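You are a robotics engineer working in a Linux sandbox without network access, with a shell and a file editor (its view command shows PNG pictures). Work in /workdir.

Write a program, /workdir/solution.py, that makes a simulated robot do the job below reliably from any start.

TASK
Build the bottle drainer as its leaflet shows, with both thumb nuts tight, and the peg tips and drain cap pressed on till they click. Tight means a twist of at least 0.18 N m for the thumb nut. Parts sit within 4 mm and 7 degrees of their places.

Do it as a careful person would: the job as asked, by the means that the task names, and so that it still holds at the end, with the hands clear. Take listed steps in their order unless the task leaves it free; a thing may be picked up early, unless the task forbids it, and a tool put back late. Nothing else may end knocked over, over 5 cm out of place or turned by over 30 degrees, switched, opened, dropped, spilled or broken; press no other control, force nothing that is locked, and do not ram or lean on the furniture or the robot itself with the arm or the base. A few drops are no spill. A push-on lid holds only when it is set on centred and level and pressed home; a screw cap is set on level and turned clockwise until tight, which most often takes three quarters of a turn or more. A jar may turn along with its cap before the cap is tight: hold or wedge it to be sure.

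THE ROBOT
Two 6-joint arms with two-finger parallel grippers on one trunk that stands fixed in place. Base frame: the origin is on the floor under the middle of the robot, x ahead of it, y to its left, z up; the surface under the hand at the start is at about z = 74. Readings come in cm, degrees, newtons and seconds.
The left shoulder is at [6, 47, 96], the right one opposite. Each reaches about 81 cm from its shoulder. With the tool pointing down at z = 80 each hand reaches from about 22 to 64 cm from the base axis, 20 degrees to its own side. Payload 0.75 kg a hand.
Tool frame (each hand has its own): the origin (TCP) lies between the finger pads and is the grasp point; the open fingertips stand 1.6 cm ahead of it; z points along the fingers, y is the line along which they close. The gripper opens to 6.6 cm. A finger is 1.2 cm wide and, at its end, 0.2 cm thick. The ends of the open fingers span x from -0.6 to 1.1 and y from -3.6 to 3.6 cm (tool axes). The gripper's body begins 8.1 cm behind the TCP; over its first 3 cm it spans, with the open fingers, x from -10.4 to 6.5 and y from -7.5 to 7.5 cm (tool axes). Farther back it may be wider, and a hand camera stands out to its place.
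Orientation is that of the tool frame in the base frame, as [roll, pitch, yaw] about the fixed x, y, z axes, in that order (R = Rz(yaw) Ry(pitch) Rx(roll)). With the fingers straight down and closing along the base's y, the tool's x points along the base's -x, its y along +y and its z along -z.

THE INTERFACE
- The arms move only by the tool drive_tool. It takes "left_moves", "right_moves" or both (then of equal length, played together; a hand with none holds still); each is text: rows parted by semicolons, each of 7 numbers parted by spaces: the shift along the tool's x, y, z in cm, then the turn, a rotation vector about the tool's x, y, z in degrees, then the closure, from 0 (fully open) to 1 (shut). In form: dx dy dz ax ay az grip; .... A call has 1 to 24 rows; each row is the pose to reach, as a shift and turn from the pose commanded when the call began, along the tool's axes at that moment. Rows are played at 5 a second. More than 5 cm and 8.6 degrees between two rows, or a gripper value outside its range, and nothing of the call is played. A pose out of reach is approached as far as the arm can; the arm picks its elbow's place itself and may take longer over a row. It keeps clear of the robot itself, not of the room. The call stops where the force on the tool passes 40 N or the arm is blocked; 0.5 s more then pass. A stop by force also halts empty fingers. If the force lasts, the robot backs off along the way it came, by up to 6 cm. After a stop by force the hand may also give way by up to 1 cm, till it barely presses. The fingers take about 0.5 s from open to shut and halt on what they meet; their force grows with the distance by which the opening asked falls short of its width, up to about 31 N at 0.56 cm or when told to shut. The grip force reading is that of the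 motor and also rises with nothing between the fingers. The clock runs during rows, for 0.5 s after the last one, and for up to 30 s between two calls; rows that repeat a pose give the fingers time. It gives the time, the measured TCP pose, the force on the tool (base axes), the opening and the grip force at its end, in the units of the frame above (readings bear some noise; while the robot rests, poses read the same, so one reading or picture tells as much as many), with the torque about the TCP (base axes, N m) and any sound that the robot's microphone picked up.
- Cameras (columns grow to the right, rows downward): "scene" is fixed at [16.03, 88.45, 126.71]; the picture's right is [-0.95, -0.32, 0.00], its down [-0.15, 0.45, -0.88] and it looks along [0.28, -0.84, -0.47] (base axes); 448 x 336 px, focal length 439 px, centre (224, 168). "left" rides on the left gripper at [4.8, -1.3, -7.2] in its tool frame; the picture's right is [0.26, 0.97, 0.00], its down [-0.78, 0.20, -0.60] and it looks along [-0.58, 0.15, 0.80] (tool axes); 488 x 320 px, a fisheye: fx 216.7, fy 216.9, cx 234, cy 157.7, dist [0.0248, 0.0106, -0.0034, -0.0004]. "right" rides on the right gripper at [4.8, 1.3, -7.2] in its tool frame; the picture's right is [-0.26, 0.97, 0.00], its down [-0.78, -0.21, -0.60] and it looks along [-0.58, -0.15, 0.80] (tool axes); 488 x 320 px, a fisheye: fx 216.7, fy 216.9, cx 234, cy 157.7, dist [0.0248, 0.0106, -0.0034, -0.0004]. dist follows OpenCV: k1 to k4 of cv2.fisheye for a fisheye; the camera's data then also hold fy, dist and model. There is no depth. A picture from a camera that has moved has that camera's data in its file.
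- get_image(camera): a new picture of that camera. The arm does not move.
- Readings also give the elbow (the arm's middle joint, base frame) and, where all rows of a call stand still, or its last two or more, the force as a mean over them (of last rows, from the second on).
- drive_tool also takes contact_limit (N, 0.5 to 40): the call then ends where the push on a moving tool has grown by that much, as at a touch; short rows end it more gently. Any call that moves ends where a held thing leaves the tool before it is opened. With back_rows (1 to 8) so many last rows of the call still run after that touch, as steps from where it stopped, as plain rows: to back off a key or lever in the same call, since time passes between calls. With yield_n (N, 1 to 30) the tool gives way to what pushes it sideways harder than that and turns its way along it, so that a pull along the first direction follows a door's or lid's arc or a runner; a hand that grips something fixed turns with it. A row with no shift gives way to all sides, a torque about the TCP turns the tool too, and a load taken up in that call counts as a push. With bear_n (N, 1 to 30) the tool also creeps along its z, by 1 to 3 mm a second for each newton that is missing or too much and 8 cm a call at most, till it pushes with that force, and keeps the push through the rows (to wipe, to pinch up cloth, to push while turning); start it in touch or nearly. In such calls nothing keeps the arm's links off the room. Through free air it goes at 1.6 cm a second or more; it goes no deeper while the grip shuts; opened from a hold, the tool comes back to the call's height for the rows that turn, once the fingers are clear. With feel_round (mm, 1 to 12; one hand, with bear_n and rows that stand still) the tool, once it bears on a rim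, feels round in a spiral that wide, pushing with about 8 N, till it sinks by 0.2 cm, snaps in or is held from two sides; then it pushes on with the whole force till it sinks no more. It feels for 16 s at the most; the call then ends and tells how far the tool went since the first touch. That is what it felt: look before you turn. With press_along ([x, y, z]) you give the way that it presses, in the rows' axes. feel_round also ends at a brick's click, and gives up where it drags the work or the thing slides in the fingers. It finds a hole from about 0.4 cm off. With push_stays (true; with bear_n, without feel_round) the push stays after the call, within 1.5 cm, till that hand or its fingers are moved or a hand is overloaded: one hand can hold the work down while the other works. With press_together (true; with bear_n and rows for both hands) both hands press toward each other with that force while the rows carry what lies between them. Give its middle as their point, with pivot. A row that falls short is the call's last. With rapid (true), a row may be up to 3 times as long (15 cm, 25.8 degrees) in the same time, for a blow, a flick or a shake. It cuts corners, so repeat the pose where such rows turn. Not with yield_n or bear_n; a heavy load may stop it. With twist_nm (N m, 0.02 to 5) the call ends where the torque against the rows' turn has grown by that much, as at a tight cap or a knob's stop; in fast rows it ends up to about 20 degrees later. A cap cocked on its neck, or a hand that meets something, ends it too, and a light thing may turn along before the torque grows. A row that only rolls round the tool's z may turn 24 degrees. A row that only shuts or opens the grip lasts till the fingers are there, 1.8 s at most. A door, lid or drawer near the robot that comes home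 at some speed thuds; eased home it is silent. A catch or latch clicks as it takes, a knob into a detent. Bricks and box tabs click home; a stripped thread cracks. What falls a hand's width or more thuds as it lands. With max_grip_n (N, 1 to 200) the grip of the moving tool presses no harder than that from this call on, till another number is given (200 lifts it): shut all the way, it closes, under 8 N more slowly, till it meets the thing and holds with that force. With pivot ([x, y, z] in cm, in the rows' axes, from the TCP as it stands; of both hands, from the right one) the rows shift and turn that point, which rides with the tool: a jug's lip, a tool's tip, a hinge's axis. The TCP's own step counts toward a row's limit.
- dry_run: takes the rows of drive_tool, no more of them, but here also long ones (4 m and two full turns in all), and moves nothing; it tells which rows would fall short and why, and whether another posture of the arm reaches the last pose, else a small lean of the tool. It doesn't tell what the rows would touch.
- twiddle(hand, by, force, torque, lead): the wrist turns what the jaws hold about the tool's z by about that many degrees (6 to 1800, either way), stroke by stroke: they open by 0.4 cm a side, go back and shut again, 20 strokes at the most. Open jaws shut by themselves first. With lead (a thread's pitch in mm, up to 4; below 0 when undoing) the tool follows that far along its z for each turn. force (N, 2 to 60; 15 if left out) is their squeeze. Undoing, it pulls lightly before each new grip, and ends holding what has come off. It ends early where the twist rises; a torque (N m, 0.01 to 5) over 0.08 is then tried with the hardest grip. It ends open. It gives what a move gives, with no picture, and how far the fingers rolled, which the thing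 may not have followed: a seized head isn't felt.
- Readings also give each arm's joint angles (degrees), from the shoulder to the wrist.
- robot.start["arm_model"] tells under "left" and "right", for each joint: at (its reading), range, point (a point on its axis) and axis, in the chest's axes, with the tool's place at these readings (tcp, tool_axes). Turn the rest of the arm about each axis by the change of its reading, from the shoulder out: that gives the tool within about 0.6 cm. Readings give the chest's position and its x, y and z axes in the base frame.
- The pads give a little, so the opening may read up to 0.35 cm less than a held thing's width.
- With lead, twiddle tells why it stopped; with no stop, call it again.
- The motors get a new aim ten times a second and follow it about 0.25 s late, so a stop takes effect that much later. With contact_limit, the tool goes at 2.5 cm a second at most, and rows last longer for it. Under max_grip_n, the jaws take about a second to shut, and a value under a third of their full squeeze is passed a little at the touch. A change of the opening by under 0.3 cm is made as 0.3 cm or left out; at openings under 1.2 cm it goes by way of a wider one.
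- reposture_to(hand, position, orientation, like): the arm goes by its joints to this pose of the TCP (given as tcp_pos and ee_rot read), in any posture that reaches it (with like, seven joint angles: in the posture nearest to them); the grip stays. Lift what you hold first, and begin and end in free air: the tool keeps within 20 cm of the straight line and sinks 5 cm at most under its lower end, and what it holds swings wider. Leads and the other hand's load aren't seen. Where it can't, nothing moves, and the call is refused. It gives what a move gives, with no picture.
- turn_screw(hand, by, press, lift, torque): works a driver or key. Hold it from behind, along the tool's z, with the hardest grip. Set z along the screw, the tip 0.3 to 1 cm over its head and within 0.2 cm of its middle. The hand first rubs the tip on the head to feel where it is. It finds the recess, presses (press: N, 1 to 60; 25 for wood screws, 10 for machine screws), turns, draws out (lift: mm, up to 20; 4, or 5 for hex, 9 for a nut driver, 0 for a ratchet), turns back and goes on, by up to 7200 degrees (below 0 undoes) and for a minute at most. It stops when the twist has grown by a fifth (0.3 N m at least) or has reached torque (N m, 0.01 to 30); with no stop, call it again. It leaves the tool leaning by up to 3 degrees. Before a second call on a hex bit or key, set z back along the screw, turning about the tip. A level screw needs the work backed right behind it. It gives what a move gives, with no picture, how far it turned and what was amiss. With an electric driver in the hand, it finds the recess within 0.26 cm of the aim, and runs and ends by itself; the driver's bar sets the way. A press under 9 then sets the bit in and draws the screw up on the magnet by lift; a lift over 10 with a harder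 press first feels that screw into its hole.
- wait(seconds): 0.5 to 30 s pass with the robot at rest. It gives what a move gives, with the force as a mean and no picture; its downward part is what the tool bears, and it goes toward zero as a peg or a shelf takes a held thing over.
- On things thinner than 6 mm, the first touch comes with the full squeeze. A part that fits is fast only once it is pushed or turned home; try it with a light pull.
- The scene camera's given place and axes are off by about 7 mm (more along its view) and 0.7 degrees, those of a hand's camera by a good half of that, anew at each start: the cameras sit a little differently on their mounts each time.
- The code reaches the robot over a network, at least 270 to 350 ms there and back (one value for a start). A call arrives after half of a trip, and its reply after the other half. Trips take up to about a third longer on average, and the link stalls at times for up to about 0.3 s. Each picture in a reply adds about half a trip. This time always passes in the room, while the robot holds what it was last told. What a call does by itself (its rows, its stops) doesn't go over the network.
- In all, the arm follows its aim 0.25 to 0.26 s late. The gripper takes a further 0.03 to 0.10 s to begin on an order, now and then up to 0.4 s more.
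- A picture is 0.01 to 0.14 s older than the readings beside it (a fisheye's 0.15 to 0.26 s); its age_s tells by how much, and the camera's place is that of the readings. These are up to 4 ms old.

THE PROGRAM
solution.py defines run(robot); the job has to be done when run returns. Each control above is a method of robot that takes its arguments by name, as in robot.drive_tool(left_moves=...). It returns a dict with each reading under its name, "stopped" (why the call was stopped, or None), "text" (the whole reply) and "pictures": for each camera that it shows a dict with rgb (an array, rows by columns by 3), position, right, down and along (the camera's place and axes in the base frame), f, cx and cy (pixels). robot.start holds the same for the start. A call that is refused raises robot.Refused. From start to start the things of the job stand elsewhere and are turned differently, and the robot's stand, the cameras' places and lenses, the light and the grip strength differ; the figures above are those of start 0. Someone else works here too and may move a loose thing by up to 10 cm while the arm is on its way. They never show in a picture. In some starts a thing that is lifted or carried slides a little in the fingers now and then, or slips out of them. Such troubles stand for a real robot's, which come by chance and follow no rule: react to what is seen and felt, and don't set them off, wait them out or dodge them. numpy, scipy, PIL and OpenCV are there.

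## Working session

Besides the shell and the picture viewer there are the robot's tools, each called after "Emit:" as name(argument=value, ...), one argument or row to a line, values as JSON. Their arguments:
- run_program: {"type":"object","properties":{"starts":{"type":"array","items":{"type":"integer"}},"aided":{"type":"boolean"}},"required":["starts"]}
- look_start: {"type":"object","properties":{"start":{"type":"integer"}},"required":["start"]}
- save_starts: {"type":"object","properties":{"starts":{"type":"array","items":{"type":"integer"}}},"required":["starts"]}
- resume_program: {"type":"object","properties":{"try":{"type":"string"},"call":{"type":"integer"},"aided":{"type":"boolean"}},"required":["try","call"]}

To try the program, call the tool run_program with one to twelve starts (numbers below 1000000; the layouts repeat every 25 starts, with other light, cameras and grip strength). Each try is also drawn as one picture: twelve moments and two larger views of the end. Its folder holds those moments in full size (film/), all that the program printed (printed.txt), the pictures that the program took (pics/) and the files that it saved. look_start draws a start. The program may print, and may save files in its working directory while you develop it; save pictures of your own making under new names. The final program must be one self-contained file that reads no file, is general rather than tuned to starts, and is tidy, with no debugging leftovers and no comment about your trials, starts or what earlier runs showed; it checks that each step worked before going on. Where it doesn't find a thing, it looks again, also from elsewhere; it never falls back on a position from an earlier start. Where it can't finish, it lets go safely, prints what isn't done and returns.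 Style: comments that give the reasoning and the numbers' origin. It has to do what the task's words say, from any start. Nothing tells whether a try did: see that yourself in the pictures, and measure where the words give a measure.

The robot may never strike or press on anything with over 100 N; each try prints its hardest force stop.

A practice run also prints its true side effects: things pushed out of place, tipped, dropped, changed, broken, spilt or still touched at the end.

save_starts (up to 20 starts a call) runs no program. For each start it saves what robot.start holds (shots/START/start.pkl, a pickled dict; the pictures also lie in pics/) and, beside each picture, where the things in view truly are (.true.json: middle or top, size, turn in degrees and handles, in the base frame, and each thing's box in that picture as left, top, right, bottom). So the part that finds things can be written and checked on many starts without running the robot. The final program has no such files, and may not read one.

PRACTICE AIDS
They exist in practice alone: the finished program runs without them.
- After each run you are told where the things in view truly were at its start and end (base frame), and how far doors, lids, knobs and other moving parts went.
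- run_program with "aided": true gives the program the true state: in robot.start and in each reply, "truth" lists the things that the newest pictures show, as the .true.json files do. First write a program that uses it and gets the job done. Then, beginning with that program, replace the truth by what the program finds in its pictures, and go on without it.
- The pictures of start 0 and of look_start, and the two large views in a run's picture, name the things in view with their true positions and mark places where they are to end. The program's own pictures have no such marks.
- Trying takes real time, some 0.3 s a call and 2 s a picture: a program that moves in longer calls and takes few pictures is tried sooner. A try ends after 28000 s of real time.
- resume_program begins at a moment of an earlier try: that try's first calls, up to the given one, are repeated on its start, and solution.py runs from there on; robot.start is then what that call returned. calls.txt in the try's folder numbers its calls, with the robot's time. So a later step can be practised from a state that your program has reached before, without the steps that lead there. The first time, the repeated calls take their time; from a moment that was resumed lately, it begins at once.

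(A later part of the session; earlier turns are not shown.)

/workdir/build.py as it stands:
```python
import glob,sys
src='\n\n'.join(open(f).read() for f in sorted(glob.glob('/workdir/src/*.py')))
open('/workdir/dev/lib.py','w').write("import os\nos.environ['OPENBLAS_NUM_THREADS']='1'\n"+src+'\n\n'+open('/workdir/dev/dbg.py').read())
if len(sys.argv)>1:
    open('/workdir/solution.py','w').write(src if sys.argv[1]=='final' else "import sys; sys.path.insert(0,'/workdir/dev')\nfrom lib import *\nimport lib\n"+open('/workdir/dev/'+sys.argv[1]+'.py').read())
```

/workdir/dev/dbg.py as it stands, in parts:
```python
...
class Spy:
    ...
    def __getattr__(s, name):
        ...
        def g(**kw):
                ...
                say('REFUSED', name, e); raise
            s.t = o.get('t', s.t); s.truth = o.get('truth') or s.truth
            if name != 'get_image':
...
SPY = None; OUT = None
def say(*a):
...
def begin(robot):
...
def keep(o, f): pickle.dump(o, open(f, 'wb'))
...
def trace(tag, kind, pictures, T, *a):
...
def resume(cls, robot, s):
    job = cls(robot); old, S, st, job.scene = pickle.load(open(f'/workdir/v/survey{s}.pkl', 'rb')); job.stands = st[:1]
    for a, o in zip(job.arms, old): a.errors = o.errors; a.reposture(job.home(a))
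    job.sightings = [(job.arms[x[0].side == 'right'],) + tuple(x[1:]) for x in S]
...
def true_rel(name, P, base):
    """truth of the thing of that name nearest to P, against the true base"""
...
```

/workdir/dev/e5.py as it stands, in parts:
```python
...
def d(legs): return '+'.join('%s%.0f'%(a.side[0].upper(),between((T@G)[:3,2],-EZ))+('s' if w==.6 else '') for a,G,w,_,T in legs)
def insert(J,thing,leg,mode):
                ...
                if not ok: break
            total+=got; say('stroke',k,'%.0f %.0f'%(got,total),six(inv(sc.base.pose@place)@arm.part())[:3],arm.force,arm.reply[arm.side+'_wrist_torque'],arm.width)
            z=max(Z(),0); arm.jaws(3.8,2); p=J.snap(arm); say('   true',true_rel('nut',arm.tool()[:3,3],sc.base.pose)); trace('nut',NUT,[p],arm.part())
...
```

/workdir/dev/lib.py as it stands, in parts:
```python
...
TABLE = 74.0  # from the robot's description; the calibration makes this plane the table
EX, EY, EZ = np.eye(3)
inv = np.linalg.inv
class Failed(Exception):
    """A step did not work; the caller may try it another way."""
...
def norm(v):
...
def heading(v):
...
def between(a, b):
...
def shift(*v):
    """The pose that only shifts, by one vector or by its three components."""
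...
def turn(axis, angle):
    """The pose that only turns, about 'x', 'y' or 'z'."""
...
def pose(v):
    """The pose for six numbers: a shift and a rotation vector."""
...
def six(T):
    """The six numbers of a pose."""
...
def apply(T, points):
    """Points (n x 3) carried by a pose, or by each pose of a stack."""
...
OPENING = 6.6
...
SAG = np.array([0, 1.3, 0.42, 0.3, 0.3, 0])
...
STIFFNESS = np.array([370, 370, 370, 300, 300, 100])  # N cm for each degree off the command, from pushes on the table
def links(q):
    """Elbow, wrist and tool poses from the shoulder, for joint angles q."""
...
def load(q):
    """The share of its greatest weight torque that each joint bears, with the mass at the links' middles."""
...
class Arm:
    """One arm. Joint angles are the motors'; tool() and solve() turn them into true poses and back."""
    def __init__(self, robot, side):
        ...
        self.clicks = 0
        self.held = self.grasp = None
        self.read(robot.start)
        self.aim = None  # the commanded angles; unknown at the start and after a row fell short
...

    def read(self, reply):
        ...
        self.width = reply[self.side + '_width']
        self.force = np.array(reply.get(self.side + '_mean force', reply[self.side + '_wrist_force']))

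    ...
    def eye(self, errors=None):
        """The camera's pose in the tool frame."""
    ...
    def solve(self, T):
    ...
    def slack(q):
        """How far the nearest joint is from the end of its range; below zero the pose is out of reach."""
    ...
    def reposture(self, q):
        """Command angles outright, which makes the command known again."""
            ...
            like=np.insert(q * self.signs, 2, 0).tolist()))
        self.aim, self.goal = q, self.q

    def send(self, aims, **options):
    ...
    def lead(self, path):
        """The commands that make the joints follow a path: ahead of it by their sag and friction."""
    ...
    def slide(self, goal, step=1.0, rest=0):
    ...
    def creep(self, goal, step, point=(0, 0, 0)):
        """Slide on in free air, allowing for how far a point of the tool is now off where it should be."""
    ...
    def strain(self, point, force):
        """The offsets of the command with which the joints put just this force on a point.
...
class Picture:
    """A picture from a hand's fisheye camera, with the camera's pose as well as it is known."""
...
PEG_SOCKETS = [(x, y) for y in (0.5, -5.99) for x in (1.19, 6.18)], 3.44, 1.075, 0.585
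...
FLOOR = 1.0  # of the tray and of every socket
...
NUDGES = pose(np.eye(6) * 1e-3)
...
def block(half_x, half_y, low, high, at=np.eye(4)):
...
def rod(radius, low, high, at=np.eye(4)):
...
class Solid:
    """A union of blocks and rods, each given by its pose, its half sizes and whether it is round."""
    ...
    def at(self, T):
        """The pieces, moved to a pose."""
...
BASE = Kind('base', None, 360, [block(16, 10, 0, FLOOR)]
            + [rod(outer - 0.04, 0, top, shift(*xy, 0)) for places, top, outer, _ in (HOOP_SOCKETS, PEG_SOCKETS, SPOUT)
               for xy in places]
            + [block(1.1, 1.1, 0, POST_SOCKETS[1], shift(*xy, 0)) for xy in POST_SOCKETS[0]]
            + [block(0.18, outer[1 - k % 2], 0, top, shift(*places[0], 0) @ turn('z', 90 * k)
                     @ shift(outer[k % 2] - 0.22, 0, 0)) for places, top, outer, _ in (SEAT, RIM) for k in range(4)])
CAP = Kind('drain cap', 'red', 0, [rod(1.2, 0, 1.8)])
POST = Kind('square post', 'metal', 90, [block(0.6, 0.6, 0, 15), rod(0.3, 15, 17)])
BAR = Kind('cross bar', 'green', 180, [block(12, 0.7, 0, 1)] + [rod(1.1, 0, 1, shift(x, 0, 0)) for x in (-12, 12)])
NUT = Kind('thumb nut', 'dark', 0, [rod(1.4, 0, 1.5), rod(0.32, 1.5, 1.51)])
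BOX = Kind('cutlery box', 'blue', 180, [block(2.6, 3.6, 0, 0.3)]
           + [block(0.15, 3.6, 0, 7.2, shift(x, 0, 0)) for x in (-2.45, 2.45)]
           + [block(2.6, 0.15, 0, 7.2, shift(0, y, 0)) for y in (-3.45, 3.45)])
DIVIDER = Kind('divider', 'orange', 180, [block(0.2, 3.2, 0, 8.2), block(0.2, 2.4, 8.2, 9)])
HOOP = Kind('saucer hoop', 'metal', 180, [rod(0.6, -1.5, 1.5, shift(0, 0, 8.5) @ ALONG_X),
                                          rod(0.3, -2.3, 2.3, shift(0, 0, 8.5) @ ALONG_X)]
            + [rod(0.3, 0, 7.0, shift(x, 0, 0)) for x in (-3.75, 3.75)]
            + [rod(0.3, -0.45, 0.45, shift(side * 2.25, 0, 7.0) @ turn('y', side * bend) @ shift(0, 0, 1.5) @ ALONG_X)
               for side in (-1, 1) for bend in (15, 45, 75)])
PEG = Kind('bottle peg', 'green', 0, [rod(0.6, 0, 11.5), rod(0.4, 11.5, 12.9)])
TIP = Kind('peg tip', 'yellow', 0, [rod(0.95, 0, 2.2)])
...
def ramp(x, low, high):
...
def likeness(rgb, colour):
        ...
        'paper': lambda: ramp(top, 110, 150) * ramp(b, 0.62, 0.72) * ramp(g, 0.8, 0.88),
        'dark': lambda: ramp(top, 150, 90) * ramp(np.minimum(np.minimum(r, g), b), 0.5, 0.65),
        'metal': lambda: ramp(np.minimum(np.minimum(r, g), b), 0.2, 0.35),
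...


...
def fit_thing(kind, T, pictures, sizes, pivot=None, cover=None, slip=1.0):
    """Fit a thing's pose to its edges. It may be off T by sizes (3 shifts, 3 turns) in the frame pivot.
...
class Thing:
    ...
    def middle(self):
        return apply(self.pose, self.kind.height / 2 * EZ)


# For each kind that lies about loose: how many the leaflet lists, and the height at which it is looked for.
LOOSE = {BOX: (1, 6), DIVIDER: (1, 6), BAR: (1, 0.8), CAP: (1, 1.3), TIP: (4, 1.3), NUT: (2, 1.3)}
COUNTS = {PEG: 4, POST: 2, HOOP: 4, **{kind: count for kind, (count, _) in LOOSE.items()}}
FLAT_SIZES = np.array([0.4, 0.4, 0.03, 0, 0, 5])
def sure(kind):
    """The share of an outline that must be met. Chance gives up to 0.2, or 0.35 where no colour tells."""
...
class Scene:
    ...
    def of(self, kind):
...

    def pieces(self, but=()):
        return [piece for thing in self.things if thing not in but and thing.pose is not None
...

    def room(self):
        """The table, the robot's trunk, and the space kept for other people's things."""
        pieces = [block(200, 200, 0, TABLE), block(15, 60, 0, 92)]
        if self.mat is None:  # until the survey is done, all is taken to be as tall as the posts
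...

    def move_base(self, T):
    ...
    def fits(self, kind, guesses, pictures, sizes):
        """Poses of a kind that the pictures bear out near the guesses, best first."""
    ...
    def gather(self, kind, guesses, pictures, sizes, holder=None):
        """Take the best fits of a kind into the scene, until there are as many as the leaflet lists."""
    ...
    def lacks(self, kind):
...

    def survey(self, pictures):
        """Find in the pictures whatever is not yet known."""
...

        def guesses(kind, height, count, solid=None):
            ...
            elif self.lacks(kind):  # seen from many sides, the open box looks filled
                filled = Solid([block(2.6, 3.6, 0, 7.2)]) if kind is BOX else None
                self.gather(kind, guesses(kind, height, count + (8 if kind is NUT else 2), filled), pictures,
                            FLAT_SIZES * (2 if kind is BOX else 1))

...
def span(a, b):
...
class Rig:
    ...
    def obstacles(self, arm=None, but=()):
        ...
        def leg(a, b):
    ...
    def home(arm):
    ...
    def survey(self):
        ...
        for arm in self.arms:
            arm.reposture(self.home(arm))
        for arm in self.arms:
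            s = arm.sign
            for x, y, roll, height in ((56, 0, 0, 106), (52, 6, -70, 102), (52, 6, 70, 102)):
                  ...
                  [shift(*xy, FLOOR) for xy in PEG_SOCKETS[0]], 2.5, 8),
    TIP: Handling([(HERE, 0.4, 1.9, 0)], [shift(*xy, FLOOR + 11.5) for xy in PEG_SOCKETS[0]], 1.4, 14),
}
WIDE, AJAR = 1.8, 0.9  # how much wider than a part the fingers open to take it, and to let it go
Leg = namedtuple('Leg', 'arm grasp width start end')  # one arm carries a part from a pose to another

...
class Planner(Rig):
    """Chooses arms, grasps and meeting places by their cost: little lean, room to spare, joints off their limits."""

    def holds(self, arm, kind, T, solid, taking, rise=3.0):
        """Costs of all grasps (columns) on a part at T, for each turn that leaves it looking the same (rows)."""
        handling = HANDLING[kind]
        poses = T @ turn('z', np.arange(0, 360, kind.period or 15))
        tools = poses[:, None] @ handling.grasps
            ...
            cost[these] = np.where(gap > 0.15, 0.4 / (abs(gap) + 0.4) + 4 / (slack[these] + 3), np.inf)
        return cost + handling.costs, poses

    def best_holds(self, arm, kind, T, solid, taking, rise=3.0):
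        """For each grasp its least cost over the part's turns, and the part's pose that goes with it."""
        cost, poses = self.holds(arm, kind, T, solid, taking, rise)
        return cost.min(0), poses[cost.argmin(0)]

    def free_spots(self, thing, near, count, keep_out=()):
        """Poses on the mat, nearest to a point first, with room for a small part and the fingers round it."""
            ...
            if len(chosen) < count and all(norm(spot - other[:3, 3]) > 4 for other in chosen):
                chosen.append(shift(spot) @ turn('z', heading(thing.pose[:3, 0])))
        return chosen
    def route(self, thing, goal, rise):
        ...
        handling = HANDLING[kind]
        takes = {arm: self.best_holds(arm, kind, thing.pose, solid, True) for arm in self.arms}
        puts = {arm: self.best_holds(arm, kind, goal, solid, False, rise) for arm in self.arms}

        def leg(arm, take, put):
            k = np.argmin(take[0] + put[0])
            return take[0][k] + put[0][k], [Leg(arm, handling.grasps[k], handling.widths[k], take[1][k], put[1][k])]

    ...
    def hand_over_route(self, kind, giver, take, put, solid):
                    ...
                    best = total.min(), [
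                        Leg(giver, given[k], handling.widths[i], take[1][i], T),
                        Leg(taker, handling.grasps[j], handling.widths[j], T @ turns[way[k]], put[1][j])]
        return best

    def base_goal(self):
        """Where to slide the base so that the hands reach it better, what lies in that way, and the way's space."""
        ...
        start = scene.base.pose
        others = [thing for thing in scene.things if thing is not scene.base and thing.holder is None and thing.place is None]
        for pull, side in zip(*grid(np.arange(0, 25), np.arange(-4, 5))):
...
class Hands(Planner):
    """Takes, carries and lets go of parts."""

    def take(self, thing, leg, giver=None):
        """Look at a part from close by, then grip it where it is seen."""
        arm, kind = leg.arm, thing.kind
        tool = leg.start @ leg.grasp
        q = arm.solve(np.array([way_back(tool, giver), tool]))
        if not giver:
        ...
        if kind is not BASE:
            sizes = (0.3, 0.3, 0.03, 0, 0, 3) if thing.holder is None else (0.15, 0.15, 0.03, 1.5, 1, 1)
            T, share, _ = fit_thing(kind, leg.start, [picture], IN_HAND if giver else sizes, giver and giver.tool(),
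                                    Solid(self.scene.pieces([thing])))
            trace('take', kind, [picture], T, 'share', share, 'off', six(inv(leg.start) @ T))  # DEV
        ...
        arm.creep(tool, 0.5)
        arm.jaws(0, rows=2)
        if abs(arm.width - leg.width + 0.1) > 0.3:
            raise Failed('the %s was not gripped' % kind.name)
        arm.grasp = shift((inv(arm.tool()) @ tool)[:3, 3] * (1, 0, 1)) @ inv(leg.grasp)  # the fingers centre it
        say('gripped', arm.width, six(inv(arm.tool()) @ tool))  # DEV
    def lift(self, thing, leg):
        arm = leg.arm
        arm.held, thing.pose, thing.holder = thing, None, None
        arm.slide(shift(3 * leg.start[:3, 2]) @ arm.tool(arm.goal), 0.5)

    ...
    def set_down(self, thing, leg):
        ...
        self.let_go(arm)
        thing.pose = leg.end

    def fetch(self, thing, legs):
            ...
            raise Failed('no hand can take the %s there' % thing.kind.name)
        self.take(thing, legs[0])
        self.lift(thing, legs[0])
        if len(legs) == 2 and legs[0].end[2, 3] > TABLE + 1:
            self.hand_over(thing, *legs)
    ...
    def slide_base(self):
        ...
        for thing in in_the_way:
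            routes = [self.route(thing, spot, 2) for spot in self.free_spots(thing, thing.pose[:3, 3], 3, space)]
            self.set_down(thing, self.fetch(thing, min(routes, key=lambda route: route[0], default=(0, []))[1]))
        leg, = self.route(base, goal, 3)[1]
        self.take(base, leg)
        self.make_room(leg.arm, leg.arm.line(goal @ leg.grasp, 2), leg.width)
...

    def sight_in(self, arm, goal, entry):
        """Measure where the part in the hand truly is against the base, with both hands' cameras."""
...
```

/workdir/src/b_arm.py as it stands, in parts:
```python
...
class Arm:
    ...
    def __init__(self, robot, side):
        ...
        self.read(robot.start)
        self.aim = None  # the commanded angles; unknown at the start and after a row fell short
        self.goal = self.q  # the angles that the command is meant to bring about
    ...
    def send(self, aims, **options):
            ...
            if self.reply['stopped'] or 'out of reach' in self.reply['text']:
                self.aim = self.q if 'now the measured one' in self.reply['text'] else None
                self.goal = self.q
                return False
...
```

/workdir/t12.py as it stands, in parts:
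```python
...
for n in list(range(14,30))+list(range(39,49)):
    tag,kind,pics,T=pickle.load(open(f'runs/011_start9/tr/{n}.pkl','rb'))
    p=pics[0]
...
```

View /workdir/v/a.png

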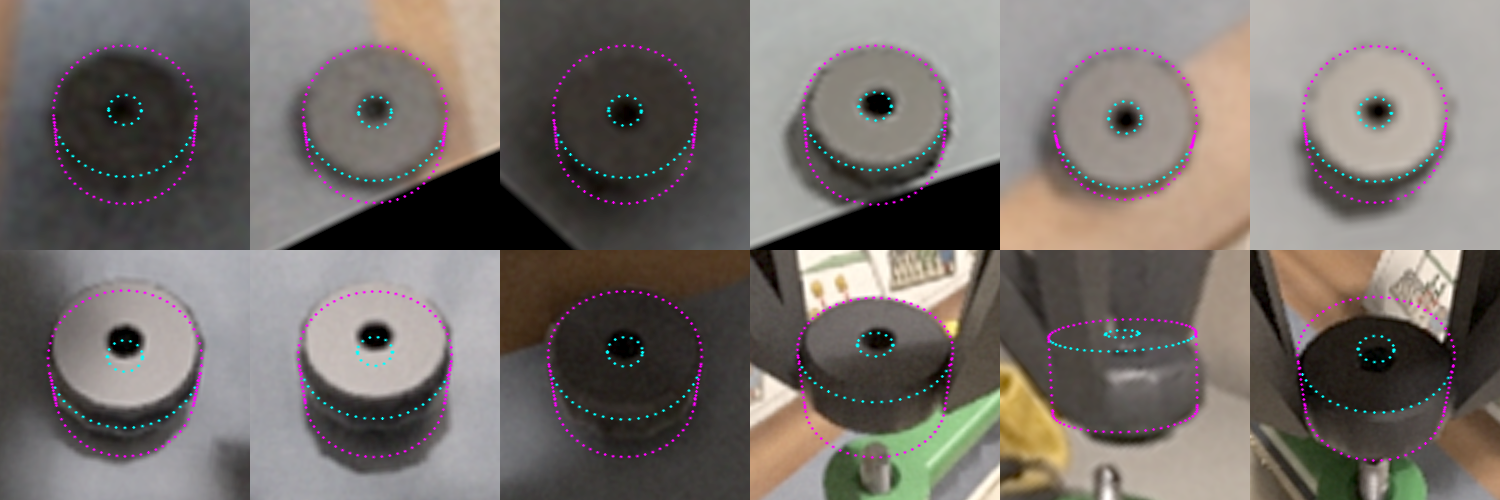

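```bash
cd /workdir && cat > ed.py <<'E'
def sub(f, a, b, n=1):
    f='/workdir/'+(f if '/' in f else __import__('glob').glob('/workdir/src/%s_*.py'%f)[0][9:]); s=open(f).read()
    assert s.count(a)>=1 and (n==0 or s.count(a)==n), (f,a,s.count(a)); open(f,'w').write(s.replace(a,b))
def redef(f, name, text):
    """replace a function or method"""
    import ast,glob
    f=glob.glob('/workdir/src/%s_*.py'%f)[0]; s=open(f).read(); L=s.split('\n')
    n,=[n for n in ast.walk(ast.parse(s)) if isinstance(n,(ast.FunctionDef,ast.ClassDef)) and n.name==name]
    a=min([n.lineno]+[d.lineno for d in n.decorator_list])
    open(f,'w').write('\n'.join(L[:a-1]+(text.strip('\n').split('\n') if text else [])+L[n.end_lineno+(not text):]))
E
python - <<'E'
from ed import *
sub('e',"[rod(1.4, 0, 1.5), rod(0.32, 1.5, 1.51)]","[rod(1.4, 0.45, 1.45), rod(0.8, 0, 0.45), rod(0.31, 1.45, 1.46)]")
sub('f',"'dark': lambda: ramp(top, 150, 90) * ramp(np.minimum(np.minimum(r, g), b), 0.5, 0.65),","'dark': lambda: ramp(top, 230, 180) * ramp(np.minimum(np.minimum(r, g), b), 0.45, 0.6),  # it may gleam")
sub('g',"block(15, 60, 0, 92)","block(16.6, 60, 0, 93)")
sub('g',"""                filled = Solid([block(2.6, 3.6, 0, 7.2)]) if kind is BOX else None
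                self.gather(kind, guesses(kind, height, count + (8 if kind is NUT else 2), filled), pictures,
                            FLAT_SIZES * (2 if kind is BOX else 1))""","""                found = guesses(kind, height, count + 2, Solid([block(2.6, 3.6, 0, 7.2)]) if kind is BOX else None)
                if kind is NUT:  # a nut may gleam as bright as the mat, but its hole stays black
                    found = guesses(kind, height, 8) + guesses(kind, height, 6, Solid([rod(0.3, 0, 2)]))
                self.gather(kind, found, pictures, FLAT_SIZES * (2 if kind is BOX else 1))""")
sub('g',"""    def survey(self, pictures):""","""    def review(self, pictures, near):
        \"\"\"Bring the loose things round a point up to date, and forget those that the pictures do not bear out.\"\"\"
        for thing in list(self.things):
            if thing.kind in COUNTS and thing.place is None and thing.pose is not None and norm(thing.middle() - near) < 16:
                self.things.remove(thing)
                for thing.pose in self.fits(thing.kind, [thing.pose], pictures, thing.play()):
                    self.things.append(thing)

    def survey(self, pictures):""")
sub('g',"""        return apply(self.pose, self.kind.height / 2 * EZ)
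""","""        return apply(self.pose, self.kind.height / 2 * EZ)

    def play(self):
        \"\"\"How far it may be off its known pose: shifted on the table, or leaning in its holder.\"\"\"
        return np.array((0.15, 0.15, 0.03, 1.5, 1, 1) if self.holder else (0.3, 0.3, 0.03, 0, 0, 3))
""")
sub('b',"""                self.aim = self.q if 'now the measured one' in self.reply['text'] else None
                self.goal = self.q""","""                self.aim, self.goal = None, self.q""")
sub('b',"unknown at the start and after a row fell short","unknown at the start and after a stop")
sub('i',"[shift(*xy, FLOOR + 11.5) for xy in PEG_SOCKETS[0]], 1.4, 14)","[shift(*xy, FLOOR + 11.8) for xy in PEG_SOCKETS[0]], 1.1, 14)")
sub('i',"""        cost, poses = self.holds(arm, kind, T, solid, taking, rise)
""","""        cost, poses = self.holds(arm, kind, T, solid, taking, rise)
        if kind is NUT and T[2, 3] > TABLE + 10:  # on its stud, a grasp is the better the farther round it reaches
            cost += 10 / ((cost < np.inf).sum(0) + 1e-3)
""")
sub('j',"""            sizes = (0.3, 0.3, 0.03, 0, 0, 3) if thing.holder is None else (0.15, 0.15, 0.03, 1.5, 1, 1)
            T, share, _ = fit_thing(kind, leg.start, [picture], IN_HAND if giver else sizes, giver and giver.tool(),
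                                    Solid(self.scene.pieces([thing])))""","""            T, share, _ = fit_thing(kind, leg.start, [picture], IN_HAND if giver else thing.play(),
                                    giver and giver.tool(), Solid(self.scene.pieces([thing])))""")
sub('j',"""            routes = [self.route(thing, spot, 2) for spot in self.free_spots(thing, thing.pose[:3, 3], 3, space)]
            self.set_down(thing, self.fetch(thing, min(routes, key=lambda route: route[0], default=(0, []))[1]))
""","""            self.park(thing, goal, space)
""")
E
sed -n 1,30p t2.py
```

```text
import sys; sys.path.insert(0,'dev')
from lib import *
for s in range(int(sys.argv[1]),24,2):
    pics,old=survey_pics(s); arms,S,st,_=pickle.load(open(f'v/survey{s}.pkl','rb'))
    sc=Scene(); sc.move_base(old.base.pose); sc.survey(pics)
    print(s,len(sc.things),(sc.leaflet[:2,3]-sc.mat[:2,3]-(19,0)).round(1),round(heading(sc.leaflet[:3,0])),end='; ')
    pickle.dump((arms,S,st,sc),open(f'v/survey{s}.pkl','wb'))
```

```bash
cd /workdir && cat > t13.py <<'E'
import sys,re,glob,json; sys.path.insert(0,'dev')
from lib import *
def tau(q,o,side):
    T=links(q)[2]; D=links(q+.01*np.eye(6))[2]; v=(D[:,:3,3]-T[:3,3])/np.radians(.01); w=six(D@inv(T))[:,3:]/.01
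    return v@o[side+'_wrist_force']+100*w@o[side+'_wrist_torque']
for run in ('011_start9','011_start13','011_start11','011_start6'):
  for sd in ('left','right'):
    X=[];Y=[];Q=[]
    for n,side,aims,q,o in replay(run):
        if side!=sd: continue
        if o['stopped']:
            print('stop',n,'est aim-q',-SAG*load(q)-tau(q,o,side)/STIFFNESS,'dz',(links(q-SAG*load(q)-tau(q,o,side)/STIFFNESS)[2]-links(q)[2])[:3,3]); break
        X.append(-tau(q,o,side)); Y.append(aims[-1]-q+SAG*load(q))
    X=np.array(X[:-1]);Y=np.array(Y[:-1])
    if len(X)>10:
        k=(X*Y).sum(0)/(X*X).sum(0); print(run,sd,len(X),'K',(1/k).round(),'res',(Y-X/STIFFNESS).std(0),'mean',(Y-X/STIFFNESS).mean(0))
E
python t13.py
```

```text
stop 218 est aim-q [-0.42 -0.18  1.4  -0.01  1.26  0.02] dz [-1.06  0.15 -0.68]
011_start9 left 106 K [ 7580.  -632.  1102.   451. -2928.    37.] res [0.25 1.57 1.01 0.16 1.63 0.26] mean [-0.15  0.25  0.02  0.01  0.1   0.07]
stop 352 est aim-q [-0.12 -0.97  0.49 -0.    0.62 -0.05] dz [-0.19 -0.32  0.65]
011_start9 right 125 K [  852.   913.   908.  3447. -1964.    39.] res [0.25 1.2  0.73 0.27 1.2  0.31] mean [0.04 0.29 0.01 0.1  0.24 0.05]
011_start13 left 66 K [   536.    452.    990.    343. 115115.     49.] res [0.23 1.03 0.71 0.23 0.87 0.31] mean [-0.06  0.24  0.18 -0.04  0.07  0.03]
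011_start13 right 38 K [1887.  273. 1133.  573. 2389.  -34.] res [0.19 0.76 0.5  0.34 0.53 0.45] mean [-0.05  0.39  0.24  0.03  0.11  0.02]
011_start11 left 75 K [   743.    338.    735.    444. -10761.    289.] res [0.12 0.78 0.56 0.22 0.66 0.26] mean [-0.02  0.25  0.04 -0.    0.04  0.01]
011_start11 right 12 K [-2030.   302.   750.   181.  1559.   -22.] res [0.33 1.24 0.57 0.27 0.77 0.48] mean [ 0.17  0.27 -0.01 -0.    0.12  0.09]
011_start6 left 81 K [2586.  336.  835.  471. 2220.  175.] res [0.22 0.67 0.57 0.29 0.56 0.26] mean [-0.06  0.27 -0.02 -0.    0.05  0.02]
011_start6 right 13 K [-1130.   800.   900. -1748.  1075.   -18.] res [0.33 1.1  0.7  0.42 0.73 0.5 ] mean [-0.02  0.28  0.37  0.08  0.01 -0.12]
```

```bash
cd /workdir && python - <<'E'
from ed import *
redef('b','send','''
    def play(self, rows, **options):
        """Play rows of six numbers; tells whether they ran to their end."""
        text = '; '.join(' '.join('%.4f' % x for x in [*row, self.closure]) for row in rows)
        self.read(self.robot.drive_tool(**{self.side + '_moves': text}, **options))
        short = self.reply['stopped'] or 'out of reach' in self.reply['text']
        if short:
            self.aim, self.goal = None, self.q
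        return not short

    def send(self, aims, **options):
        """Play commanded angles as rows, with rows put in between where a step is too long for one."""
        if self.aim is None:
            self.reposture(self.q - SAG * load(self.q))
        rows = [self.aim]
        for aim in aims:
            T = links(np.linspace(rows[-1], aim, 9))[2]
            step = six(inv(T[:-1]) @ T[1:]) * 8
            count = int(max(norm(step[:, :3]).max() / 4.8, norm(step[:, 3:]).max() / 8.3)) + 1
            rows += list(np.linspace(rows[-1], aim, count + 1)[1:])
        for part in np.array_split(rows[1:], (len(rows) - 2) // 24 + 1):
            if not self.play(six(inv(links(self.aim)[2]) @ links(part)[2]), **options):
                return False
            self.aim = part[-1]
        return True
''')
sub('b',"        self.aim, self.goal = q, self.q\n","        self.aim = q\n")
sub('h',"            arm.reposture(self.home(arm))\n","            arm.reposture(self.home(arm))\n            arm.goal = arm.q\n")
sub('dev/dbg.py',"a.reposture(job.home(a))","a.reposture(job.home(a)); a.goal = a.q")
redef('b','jaws','''
    def jaws(self, width, rows=2):
        """Open or shut the fingers where the hand stands, or with no rows as it next moves."""
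        self.closure = float(np.clip(1 - width / OPENING, 0, 1))
        if rows:
            self.play(np.zeros((rows, 6)))
''')
sub('b',"        self.held = self.grasp = None\n","        self.held = self.grasp = self.leg = None  # the thing in the hand, its pose there, and the plan it was taken by\n")
# planner
sub('i','''Leg = namedtuple('Leg', 'arm grasp width start end')  # one arm carries a part from a pose to another''','''Leg = namedtuple('Leg', 'arm number grasp width start end')  # one arm carries a part from a pose to another''')
sub('i',"[Leg(arm, handling.grasps[k]","[Leg(arm, k, handling.grasps[k]")
sub('i',"Leg(giver, given[k]","Leg(giver, i, given[k]")
sub('i',"Leg(taker, handling.grasps[j]","Leg(taker, j, handling.grasps[j]")
sub('i','''joints off their limits."""
''','''joints off their limits."""

    def __init__(self, robot):
        super().__init__(robot)
        self.whim, self.dice = 0.0, np.random.default_rng(1)  # after a failure, chance is added to the costs
''')
sub('i',"        return cost + handling.costs, poses\n","        return cost + handling.costs + self.whim * self.dice.random(len(handling.costs)), poses\n")
sub('i','''        takes = {arm: self.best_holds(arm, kind, thing.pose, solid, True) for arm in self.arms}
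''','''        takes = {arm: self.takes(arm, thing, solid) for arm in self.arms}
''')
sub('i','''    def free_spots(''','''    def takes(self, arm, thing, solid):
        """The best holds on a thing where it lies; once it is in a hand, there is only the hold it has."""
        if thing.pose is not None:
            return self.best_holds(arm, thing.kind, thing.pose, solid, True)
        cost = np.full(len(HANDLING[thing.kind].costs), np.inf)
        if arm.held is thing:
            cost[arm.leg.number] = 0
        return cost, [None] * len(cost)

    def free_spots(''')
sub('i',"chosen.append(shift(spot) @ turn('z', heading(thing.pose[:3, 0])))","chosen.append(shift(spot))")
sub('i','''    def base_goal(self):''','''    def cost_later(self, thing, T, base):
        """The cost of taking a thing from T once all that comes before it is built on the base at that pose."""
        built = [piece for kind in ORDER[:ORDER.index(thing.kind)] for place in HANDLING[kind].places
                 for piece in kind.solid.at(base @ place)]
        solid = Solid(self.obstacles(but=[thing] + self.scene.built()).pieces + BASE.solid.at(base) + built)
        return min(self.holds(arm, thing.kind, T, solid, True)[0].min() for arm in self.arms)

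    def parking(self, thing, base, keep_out):
        """A route to a free spot from which the thing can be taken easily when its turn comes."""
        routes = []
        for spot in self.free_spots(thing, np.array([34, thing.pose[1, 3]]), 12, keep_out):
            if len(routes) < 3 and (later := self.cost_later(thing, spot, base)) < AWKWARD:
                cost, legs = self.route(thing, spot, 2)
                routes += [(cost + 2 * later, legs)] * bool(legs)
        return min(routes, key=lambda route: route[0], default=(np.inf, []))[1]

    def base_goal(self):''')
sub('i',"WIDE, AJAR =","ORDER = CAP, POST, BAR, NUT, BOX, DIVIDER, HOOP, PEG, TIP  # the leaflet's steps\nAWKWARD = 3.2  # the cost of a hold that leans far and has hardly any room\nWIDE, AJAR =")
sub('i',"others = [thing for thing in scene.things if thing is not scene.base and thing.holder is None and thing.place is None]","others = [thing for thing in scene.things if thing not in scene.built() and thing.holder is None]")
sub('g','''    def pieces(self, but=()):''','''    def built(self):
        return [self.base] + [thing for thing in self.things if thing.place is not None]

    def pieces(self, but=()):''')
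sub('j',"        arm.held, thing.pose, thing.holder = thing, None, None\n","        arm.held, thing.pose = thing, None\n")
sub('j',"        arm.grasp = shift((inv(arm.tool())","        arm.leg = leg\n        arm.grasp = shift((inv(arm.tool())")
sub('j',"        thing.pose = leg.end\n","        thing.pose, thing.holder = leg.end, None\n")
sub('j','''        self.take(thing, legs[0])
        self.lift(thing, legs[0])
''','''        if thing.pose is not None:
            self.take(thing, legs[0])
            self.lift(thing, legs[0])
''')
sub('j',"            self.park(thing, goal, space)\n","            self.set_down(thing, self.fetch(thing, self.parking(thing, goal, space)))\n")
sub('j',"        tool = leg.start @ leg.grasp\n","        self.last_place = leg.start[:3, 3]\n        tool = leg.start @ leg.grasp\n")
sub('j','''lets go of parts."""
''','''lets go of parts."""
    last_place = None  # where a hand last went for something
''')
sub('j',"        leg, = self.route(base, goal, 3)[1]\n","        legs = self.route(base, goal, 3)[1]\n        if not legs:\n            return\n        leg, = legs\n")
sub('j',", rows=2)",")",0)
redef('j','sight_in','''
    def bring_forward(self):
        """Move the small parts that the finished rail would cut off."""
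        base = self.scene.base.pose
        for thing in self.scene.of(NUT) + self.scene.of(BOX) + self.scene.of(TIP):
            if self.cost_later(thing, thing.pose, base) > AWKWARD + 1 and (legs := self.parking(thing, base, ())):
                self.set_down(thing, self.fetch(thing, legs))
''')
E
cat > src/k_fit.py <<'E'
# ---------------------------------------------------------------- fitting parts

FEET = {BAR: ((-12, 0, 0), (12, 0, 0)), HOOP: ((-3.75, 0, 0), (3.75, 0, 0))}  # all others enter with their middle
RESTS_ON = {BAR: POST, NUT: POST, DIVIDER: BOX, TIP: PEG}
TWIST = 0.25  # N m: the 0.18 that the task asks for, and a margin for the arm's rough sense of torque


class Fitter(Hands):
    """Puts the part in a hand in its place on the base."""

    def tool_at(self, arm, place, height, yaw=0):
        """The tool pose that holds the part at a height over its place."""
        return shift(height * EZ) @ self.scene.base.pose @ place @ turn('z', yaw) @ inv(arm.grasp)

    @staticmethod
    def height(arm, place):
        return arm.part()[2, 3] - TABLE - place[2, 3]

    def sight_in(self, arm, place):
        """Measure with both hands' cameras where the part in the hand and its seat truly are; gives the seat."""
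        kind, other, scene = arm.held.kind, self.other(arm), self.scene
        busy = arm.pieces(arm.solve(self.tool_at(arm, place, 0)))
        pictures, feet = [self.snap(arm)], FEET.get(kind, ((0, 0, 0),))
        points = np.concatenate([apply(shift(-depth * EZ) @ arm.part(), feet) for depth in (0.4, 0.8)])
        for _ in range(2):
            pictures.append(self.observe(other, points, pictures, busy, but=[arm.held]))
            self.settle(pictures)
            T, share, doubt = fit_thing(kind, arm.part(), pictures, IN_HAND, arm.tool(), Solid(scene.pieces()), 0.3)
            lever = (apply(arm.tool() @ NUDGES @ inv(arm.tool()) @ T, feet) - apply(T, feet))[..., :2] / 1e-3
            unsure = np.sqrt(np.einsum('ifk,ij,jfk->f', lever, doubt, lever).max())
            trace('sight', kind, pictures, T, 'share', share, 'unsure %.3f' % unsure, 'off', six(inv(arm.tool()) @ T @ inv(arm.grasp)), 'foot', T[:3, 3] - arm.part()[:3, 3])  # DEV
            if share > sure(kind) and unsure < 0.1:
                break
        arm.grasp = inv(arm.tool()) @ T
        # What the part rests on has some play in its own socket, so the seat goes with it.
        goal, offsets = scene.base.pose @ place, []
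        for under, foot in product(scene.of(RESTS_ON.get(kind)), apply(goal, feet)):
            if norm(foot[:2] - under.pose[:2, 3]) < 1:
                cover = Solid(scene.pieces([under]) + kind.solid.at(T))
                seen, share, _ = fit_thing(under.kind, under.pose, pictures, (0.04, 0.04, 0.03, 0.5, 0.5, 1), None, cover, 0.3)
                offsets.append((apply(seen @ inv(under.pose), foot) - foot) * (1, 1, 0) * (share > sure(under.kind)))
                say('under', share, offsets[-1][:2])  # DEV
        return inv(scene.base.pose) @ shift(np.mean(offsets or [0 * EZ], 0)) @ goal

    def enter(self, arm, place):
        """Lower the part till it has entered its seat, and look anew whenever it lands beside it; gives the seat."""
        kind = arm.held.kind
        entry = HANDLING[kind].entry
        for _ in range(3):
            arm.slide(self.tool_at(arm, place, entry + 1), 0.4, rest=2)
            seat = self.sight_in(arm, place)
            # The arm is so soft that going 1.3 cm against a rim takes only about 6 N.
            for height in (entry + 0.5, entry + 0.15, max(entry - 1.3, 0)):
                arm.creep(self.tool_at(arm, seat, height), 0.18, arm.grasp[:3, 3])
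            say('in', six(inv(self.scene.base.pose @ seat) @ arm.part())[:3], 'entry', entry)  # DEV
            if self.height(arm, seat) < entry - 0.3 * min(entry, 2):
                return seat
        raise Failed('the %s did not enter its seat' % kind.name)

    def press(self, arm, seat, force):
        """Push the part straight down with a force; with none, take the strain off."""
        here = arm.solve(self.tool_at(arm, seat, self.height(arm, seat) + (-0.1 if force else 0.05)))
        arm.follow([here + arm.strain(arm.part()[:3, 3], -force * EZ)], rest=2)
        say('press', force, six(inv(self.scene.base.pose @ seat) @ arm.part())[:3]) if force else 0  # DEV

    def click(self, arm, seat):
        """Press ever harder till the part is heard to snap on; push fits take 6 to 24 N."""
        for force in (8, 11, 14, 17, 20, 24):
            if not arm.clicks:
                self.press(arm, seat, force)
        if not arm.clicks:
            raise Failed('the %s did not click' % arm.held.kind.name)

    def screw(self, arm, seat):
        """Turn the nut clockwise about its stud, stroke by stroke, till two strokes in a row stop at the twist."""
        leg, nut = arm.leg, arm.held
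        self.travel(self.other(arm), self.home(self.other(arm)))
        yaws = np.arange(-330, 331, 5.0)
        q = arm.solve(self.tool_at(arm, seat, 0.3, yaws))
        barred = yaws[(arm.slack(q) < 1) | (self.clearance(arm, q, self.obstacles(arm, [nut]), leg.width + AJAR) < 0.1)]
        low, high = barred[barred < 0].max(initial=-330) + 5, barred[barred > 0].min(initial=330) - 5
        yaw, turned, stops = 0, 0, 0
        say('range', low, high)  # DEV
        while turned < 3600:  # the thread above the bar has less than ten turns
            before = arm.tool()
            through = arm.send(arm.lead(arm.solve(self.tool_at(arm, seat, 0.15, np.arange(yaw, low - 1, -5)))), twist_nm=TWIST)
            stroke = yaw - low if through else (20 - heading((arm.tool() @ inv(before))[:3, 0])) % 360 - 20
            say('stroke %.0f %.0f' % (stroke, turned + stroke), six(inv(self.scene.base.pose @ seat) @ arm.part())[:3], arm.reply[arm.side + '_wrist_torque'][2], arm.width)  # DEV
            turned, stops = turned + stroke, (stops * (stroke < 30) + 1) * (not through)
            if stops == 2:
                return
            arm.jaws(leg.width + AJAR)
            arm.grasp = inv(leg.grasp)
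            arm.follow(arm.solve(self.tool_at(arm, seat, 0.5, np.r_[np.arange(yaw - stroke, high, 8), high])), rest=1)
            self.base_touched()
            picture = self.snap(arm)
            T, share, _ = fit_thing(NUT, self.scene.base.pose @ seat @ shift(0.3 * EZ), [picture], (0.05, 0.05, 0.4, 0, 0, 0), slip=0.5)  # DEV
            trace('nut', NUT, [picture], T, share, six(inv(self.scene.base.pose @ seat) @ T)[:3], self.stands[-1])  # DEV
            yaw = high
            arm.creep(self.tool_at(arm, seat, 0.3, yaw), 0.2, arm.grasp[:3, 3])
            arm.jaws(0)
            if abs(arm.width - leg.width + 0.1) > 0.3:
                raise Failed('the thumb nut is not on its stud')
        raise Failed('the thumb nut did not get tight')

    def insert(self, thing, leg):
        arm, kind, scene = leg.arm, thing.kind, self.scene
        handling, place = HANDLING[kind], inv(scene.base.pose) @ leg.end
        q = arm.solve(np.array([self.tool_at(arm, place, height) for height in (handling.entry + 2, 0)]))
        self.make_room(arm, q, leg.width + AJAR, kind, arm.grasp)
        self.travel(arm, q[0])
        arm.clicks = 0
        seat = self.enter(arm, place)
        if kind is NUT:
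            self.screw(arm, seat)
        else:
            if kind in (CAP, TIP):
                self.click(arm, seat)
            else:
                arm.creep(self.tool_at(arm, seat, 0), 0.25, arm.grasp[:3, 3])
                self.press(arm, seat, handling.push)
            self.press(arm, seat, 0)
        thing.place, thing.holder = place, None
        scene.move_base(scene.base.pose)
        self.base_touched()
        self.let_go(arm)
        arm.follow([arm.goal], rest=1)
        pictures = [self.snap(arm), self.snap(self.other(arm))]
        self.settle(pictures)
        T, share, _ = fit_thing(kind, thing.pose, pictures, (0.1, 0.1, 0.5, 2, 2, 1), None, Solid(scene.pieces([thing])), 0.3)
        trace('done', kind, pictures, T, 'share', share, six(inv(thing.pose) @ T), 'true', true_off(thing, scene.base.pose))  # DEV
E
cat > src/l_job.py <<'E'
# ---------------------------------------------------------------- the job

class Job(Fitter):
    """The leaflet's steps in their order, each tried again from a new look if it fails."""

    def look_again(self, near):
        """Look round a point from several sides, then over the whole mat, till every part is accounted for."""
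        scene, pictures = self.scene, []
        self.base_touched()
        close = [(*(near[:2] + off), roll) for off, roll in (((-7, 0), 0), ((3, 7), 70), ((3, -7), -70))]
        for wide in (False, True):
            for arm in self.arms:
                if not arm.held:
                    whole = [(*(scene.mat[:2, 3] + (x, arm.sign * y)), arm.sign * roll) for x, y, roll in (
                        (-12, 8, 90), (-12, 32, 60), (12, 30, 60), (12, 8, 10), (-14, 12, 0), (-6, 32, -20), (6, 18, -90))]
                    pictures += [self.snap(arm) for view in (whole if wide else close) if self.look_down(arm, *view)]
                    self.travel(arm, self.home(arm))
            self.settle(pictures)
            scene.review(pictures, near)
            scene.survey(pictures)
            say('looked again', near, [kind.name for kind in ORDER if scene.lacks(kind)]); keep((pictures, scene, near), 'look%d.pkl' % SPY.n)  # DEV
            if not any(map(scene.lacks, ORDER)):
                return

    def recover(self):
        """Bring both hands up and clear, and find out how things lie where the trouble was."""
        near = self.last_place
        for arm in self.arms:
            arm.play(np.zeros((2, 6)))
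            if arm.held and arm.width < 0.15:  # it has slipped out, perhaps back into where it came from
                near, arm.held.pose = arm.part()[:3, 3], arm.leg.start
                if arm.held.pose[2, 3] > TABLE + 1 or norm(near - arm.held.pose[:3, 3]) > 8:
                    self.scene.things.remove(arm.held)
                arm.held = None
            if span(arm.goal, self.home(arm)) > 3:
                if not arm.held and arm.closure == 1:
                    arm.jaws(arm.width + AJAR)
                self.travel(arm, self.home(arm))
        if near is not None and not any(arm.held for arm in self.arms):
            self.look_again(np.r_[near[:2], TABLE])

    def insist(self, step, *arguments):
        for attempt in range(5):
            self.whim = 0.5 * attempt
            try:
                return step(*arguments)
            except Failed as trouble:
                say('TROUBLE', step.__name__, trouble)  # DEV
                if attempt == 4:
                    raise
                self.recover()

    def fit(self, kind, place):
        """Fit the part of a kind that is in a hand, or else the one that is the easiest to bring."""
        goal = self.scene.base.pose @ place
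        things = [arm.held for arm in self.arms if arm.held] or [t for t in self.scene.of(kind) if t.place is None]
        if not things:
            raise Failed('no %s was found' % kind.name)
        routes = {thing: self.route(thing, goal, HANDLING[kind].entry + 2) for thing in things}
        thing = min(things, key=lambda each: routes[each][0])
        say('=====', kind.name, legs_text(routes[thing][1]), routes[thing][0])  # DEV
        leg = self.fetch(thing, routes[thing][1])
        self.insert(thing, leg._replace(end=self.scene.base.pose @ place @ inv(goal) @ leg.end))

    def build(self):
        scene = self.scene
        for kind in ORDER:
            if kind in (CAP, NUT):  # once the bar is off the mat, there may be room to come nearer still
                self.insist(self.slide_base)
            if kind is POST:
                self.insist(self.bring_forward)
            # The far places first, so that the arm need not reach over the parts that it has fitted.
            side = np.mean([thing.pose[1, 3] for thing in scene.of(kind)] or [0])
            shoulder = self.arms[int(side < 0)].shoulder
            for place in sorted(HANDLING[kind].places, key=lambda T: -norm(apply(scene.base.pose, T[:3, 3]) - shoulder)):
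                self.insist(self.fit, kind, place)
        for arm in self.arms:
            self.travel(arm, self.home(arm))
E
cat >> dev/dbg.py <<'E'
def legs_text(legs): return '+'.join('%s%.0f' % (l.arm.side[0].upper(), between((l.end @ l.grasp)[:3, 2], -EZ)) + ('s' if l.width == .6 else '') for l in legs)
def true_off(thing, base):
    r = true_rel(thing.kind.name, thing.middle(), base)
    if r is None: return None
    d = r[0] - apply(inv(base), thing.middle())
    return (d, r[2]) if norm(d) < 2.5 else None
KNOWN = {}
def watch(o):
    """tell of things that turn up at a new place, away from the hands"""
    for t in o.get('truth') or []:
        c = np.array(t['centre']); K = KNOWN.setdefault(t['name'], [])
        if all(norm(c - k) > 1 for k in K):
            K.append(c); d = min(norm(c - o[s + '_tcp_pos']) for s in ('left', 'right') if s + '_tcp_pos' in o) if 'left_tcp_pos' in o else -1
            n = {'saucer hoop': 4, 'bottle peg': 4, 'peg tip': 4, 'square post': 2, 'thumb nut': 2}.get(t['name'], 1)
            if len(K) > n and t['foot_top_z'][0] < 74.7: say('TRUTH', t['name'], c, 'tilt', t['tilt'], 'yaw', t['yaw'], 'hand %.0f' % d)
E
sed -i "s/s.truth = o.get('truth') or s.truth/s.truth = o.get('truth') or s.truth; watch(o)/" dev/dbg.py
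cat > dev/e6.py <<'E'
import traceback
def run(robot):
    robot,start=begin(robot); t0=time.time(); watch(robot.start)
    try:
        if start<24: J=resume(Job,robot,start)
        else: J=Job(robot); J.survey(); keep(J,'survey.pkl'); say('surveyed',len(J.scene.things)); del J.pictures
        J.build(); print('DONE')
    except Exception: say(traceback.format_exc()[-700:])
    print(len(J.scene.built()),'T %.0f cpu %.0f'%(time.time()-t0,time.process_time()))
E
cat > t3.py <<'E'
# offline run of the job's planning, with ways, on the saved surveys
import sys; sys.path.insert(0,'dev')
import lib
from lib import *
lib.say=lambda *a: None
class Dry(Job):
    def snap(s,arm,lost=False): 
        p=Picture.__new__(Picture); p.camera=arm.tool()@arm.eye(); return p
    def settle(s,p): pass
    def sight_in(s,arm,place):
        kind=arm.held.kind; feet=FEET.get(kind,((0,0,0),))
        s.observe(s.other(arm),np.concatenate([apply(shift(-d*EZ)@arm.part(),feet) for d in (.4,.8)]),[s.snap(arm)],arm.pieces(arm.solve(s.tool_at(arm,place,0))),but=[arm.held]); return place
    def click(s,*a): pass
    def look_again(s,near): pass
    def screw(s,arm,seat):
        s.travel(s.other(arm),s.home(s.other(arm))); yaws=np.arange(-330,331,5.); q=arm.solve(s.tool_at(arm,seat,.3,yaws))
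        b=yaws[(arm.slack(q)<1)|(s.clearance(arm,q,s.obstacles(arm,[arm.held]),3.7)<.1)]; out.append('r%d'%(b[b>0].min(initial=330)-b[b<0].max(initial=-330)-10))
    def take(s,thing,leg,giver=None):
        leg.arm.w=leg.width-.1; out.append({BASE:'|B'}.get(thing.kind,'' if thing.kind is s.kind else '|'+thing.kind.name.split()[-1][:3]+' ')+'>'*bool(giver)+legs_text([leg])+('_' if leg.end[2,3]<74.1 else '')+(str(leg.end[:2,3].round()) if thing.kind is BASE else '')); s.kind=thing.kind
        Job.take(s,thing,leg,giver)
    def insist(s,step,*a):
        def f(*a):
            try: step(*a)
            except Failed as e: out.append('**%s**'%e); raise
        Job.insist(s,f,*a)
def follow(a,path,rest=0):
    if a.slack(np.array(path)).min()<-2.5: raise Failed('slack %.0f'%a.slack(np.array(path)).min())
    a.q=a.goal=path[-1]
def jaws(a,w,rows=2): a.closure=float(np.clip(1-w/OPENING,0,1)); a.width=min(w or a.w,6.6)
Arm.follow=follow; Arm.jaws=jaws; Arm.play=lambda *a:None; Arm.strain=lambda *a:0
lib.fit_thing=lambda kind,T,*a,**k:(T,1,np.eye(6)*1e-4); lib.trace=lib.true_off=lambda *a:None
for s in eval(sys.argv[1]):
    arms,S,st,sc=pickle.load(open(f'v/survey{s}.pkl','rb')); t0=time.process_time()
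    P=Dry.__new__(Dry); P.arms=arms; P.scene=sc; P.stands=st; P.whim=0; P.dice=np.random.default_rng(1); P.kind=None
    for a in arms: a.goal=a.q=P.home(a); a.held=a.grasp=None; a.closure=0
    out=['%d: %s %d'%(s,sc.base.pose[:2,3].round(),heading(sc.base.pose[:3,0]))]
    try: P.build()
    except Failed as e: out.append('GAVE UP')
    print(' '.join(out).replace('.',''),'%.0fs'%(time.process_time()-t0),flush=True)
E
python build.py e6; (timeout 560 python t3.py "range(0,12,2)" > o0 2>&1 & timeout 560 python t3.py "range(1,12,2)" >o1 2>&1; wait); cat o0 o1
```

```text
0: [50  7] 94 |cap L8_ |tip L8_ |nut L8_ |BL8_[42  5] |cap L8 |pos R45 R15 |bar L8 |BL8_[38  4] |nut L0 r330 R8 r330 |box L15 |div L8 |hoo L30 L17 L17 L8 |peg R38 R30 R30 R15 |tip L8 L8 L8 R30 18s
2: [58  8] -89 |tip L8_ R23_ L8_ |BL15_[50  7] |cap R8 |pos R53s >L45 R38 |bar L38 |nut R8_ |BL8_[47  7] **no hand can take the thumb nut there** **no hand can take the thumb nut there** **no hand can take the thumb nut there** **no hand can take the thumb nut there** **no hand can take the thumb nut there** GAVE UP 19s
4: [59  6] -90 |tip L8_ |nut R15_ R15_ |BL15_[50  3] |cap R8 |pos R53s >L45 R30 |bar L45 |BL15_[48  3] |nut R8_ L45 r155 R38 r120 |box L45 >R30 |div L45 >R23 |hoo L8 L8 L8 L17 |peg R30 R15 R15 R15 |tip R15 L23 L23 L8 26s
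6: [49 14] -87 |tip L15_ |nut L8_ L8_ |BL0_[39 11] |cap R8 |pos L60s R23 |bar L8 |nut L38 r115 L8 r330 |box L15 |div L15 |hoo L8 L0 L0 L0 |peg R30 R23 R23 R15 |tip L8 R15 L15 L15 32s
8: [58  3] 98 |tip R8_ L8_ |nut R8_ |BL30_[45  1] |cap L30 |pos R38 R23 |bar L8 **no free way for the right arm** GAVE UP 6s
10: [56  4] -85 |box L0_ |nut R8_ |BL15_[47  1] |cap R8 |pos R68s R23 |bar L38 **no free way for the right arm** GAVE UP 11s
1: [57  7] -88 |tip R15_ |nut R8_ |BL15_[48  6] |cap R8 |pos R53s >L45 R30 |bar L38 |tip R8_ R8_ |BL8_[43  6] |nut R8_ L38 r210 R30 r125 |box L38 |div L23 >R45 |hoo L8 L8 L8 L15 |peg R23 R15 R15 R15 |tip L8 **no free way for the left arm** L15 R15 R15 R8 30s
3: [63 -6] -84 |tip L15_ |nut R8_ R8_ |BR23_[51 -7] |cap R8 |pos R53s R15 |bar L15 >R53 |tip R8_ |nut R8_ |BR8_[47 -6] |nut R30_ L30 r110 R23 r160 |box L23 >R45 |div L53 >R15 |hoo L21 L17 L17 L47 |peg R8 R0 R0 R0 |tip R8 L38 L38 L30 22s
5: [58  5] -95 |cap L8_ |tip L8_ L8_ R8_ |nut R8_ |BL15_[46  3] |cap L23 |pos R53s >L45 **no free way for the left arm** GAVE UP 16s
7: [51  3] -97 |BL8_[49  3] |cap R15 |pos R53s >L45 R23 |bar R45 |BL8_[43  1] |nut R8_ L38 r170 R0 r335 |box L30 >R45 |div L53 |hoo L8 L0 L0 L0 |peg R15 R8 R15 R15 |tip L23 L15 L15 L8 22s
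9: [48 -0] -89 |tip L8_ |BR8_[42  1] |cap R8 |pos R53s R8 |bar R38 |nut R8_ L0 r330 R15 r185 |box L60 >R0 |div L45 >R23 |hoo L8 L0 L0 L8 |peg R15 R0 R8 R0 |tip R15 L15 L15 R30 19s
11: [52 13] -85 |tip R8_ L8_ R8_ L8_ |nut L8_ |BL0_[38 11] |cap R8 |pos R53s >L45 R23 **no hand can take the cross bar there** GAVE UP 21s
```

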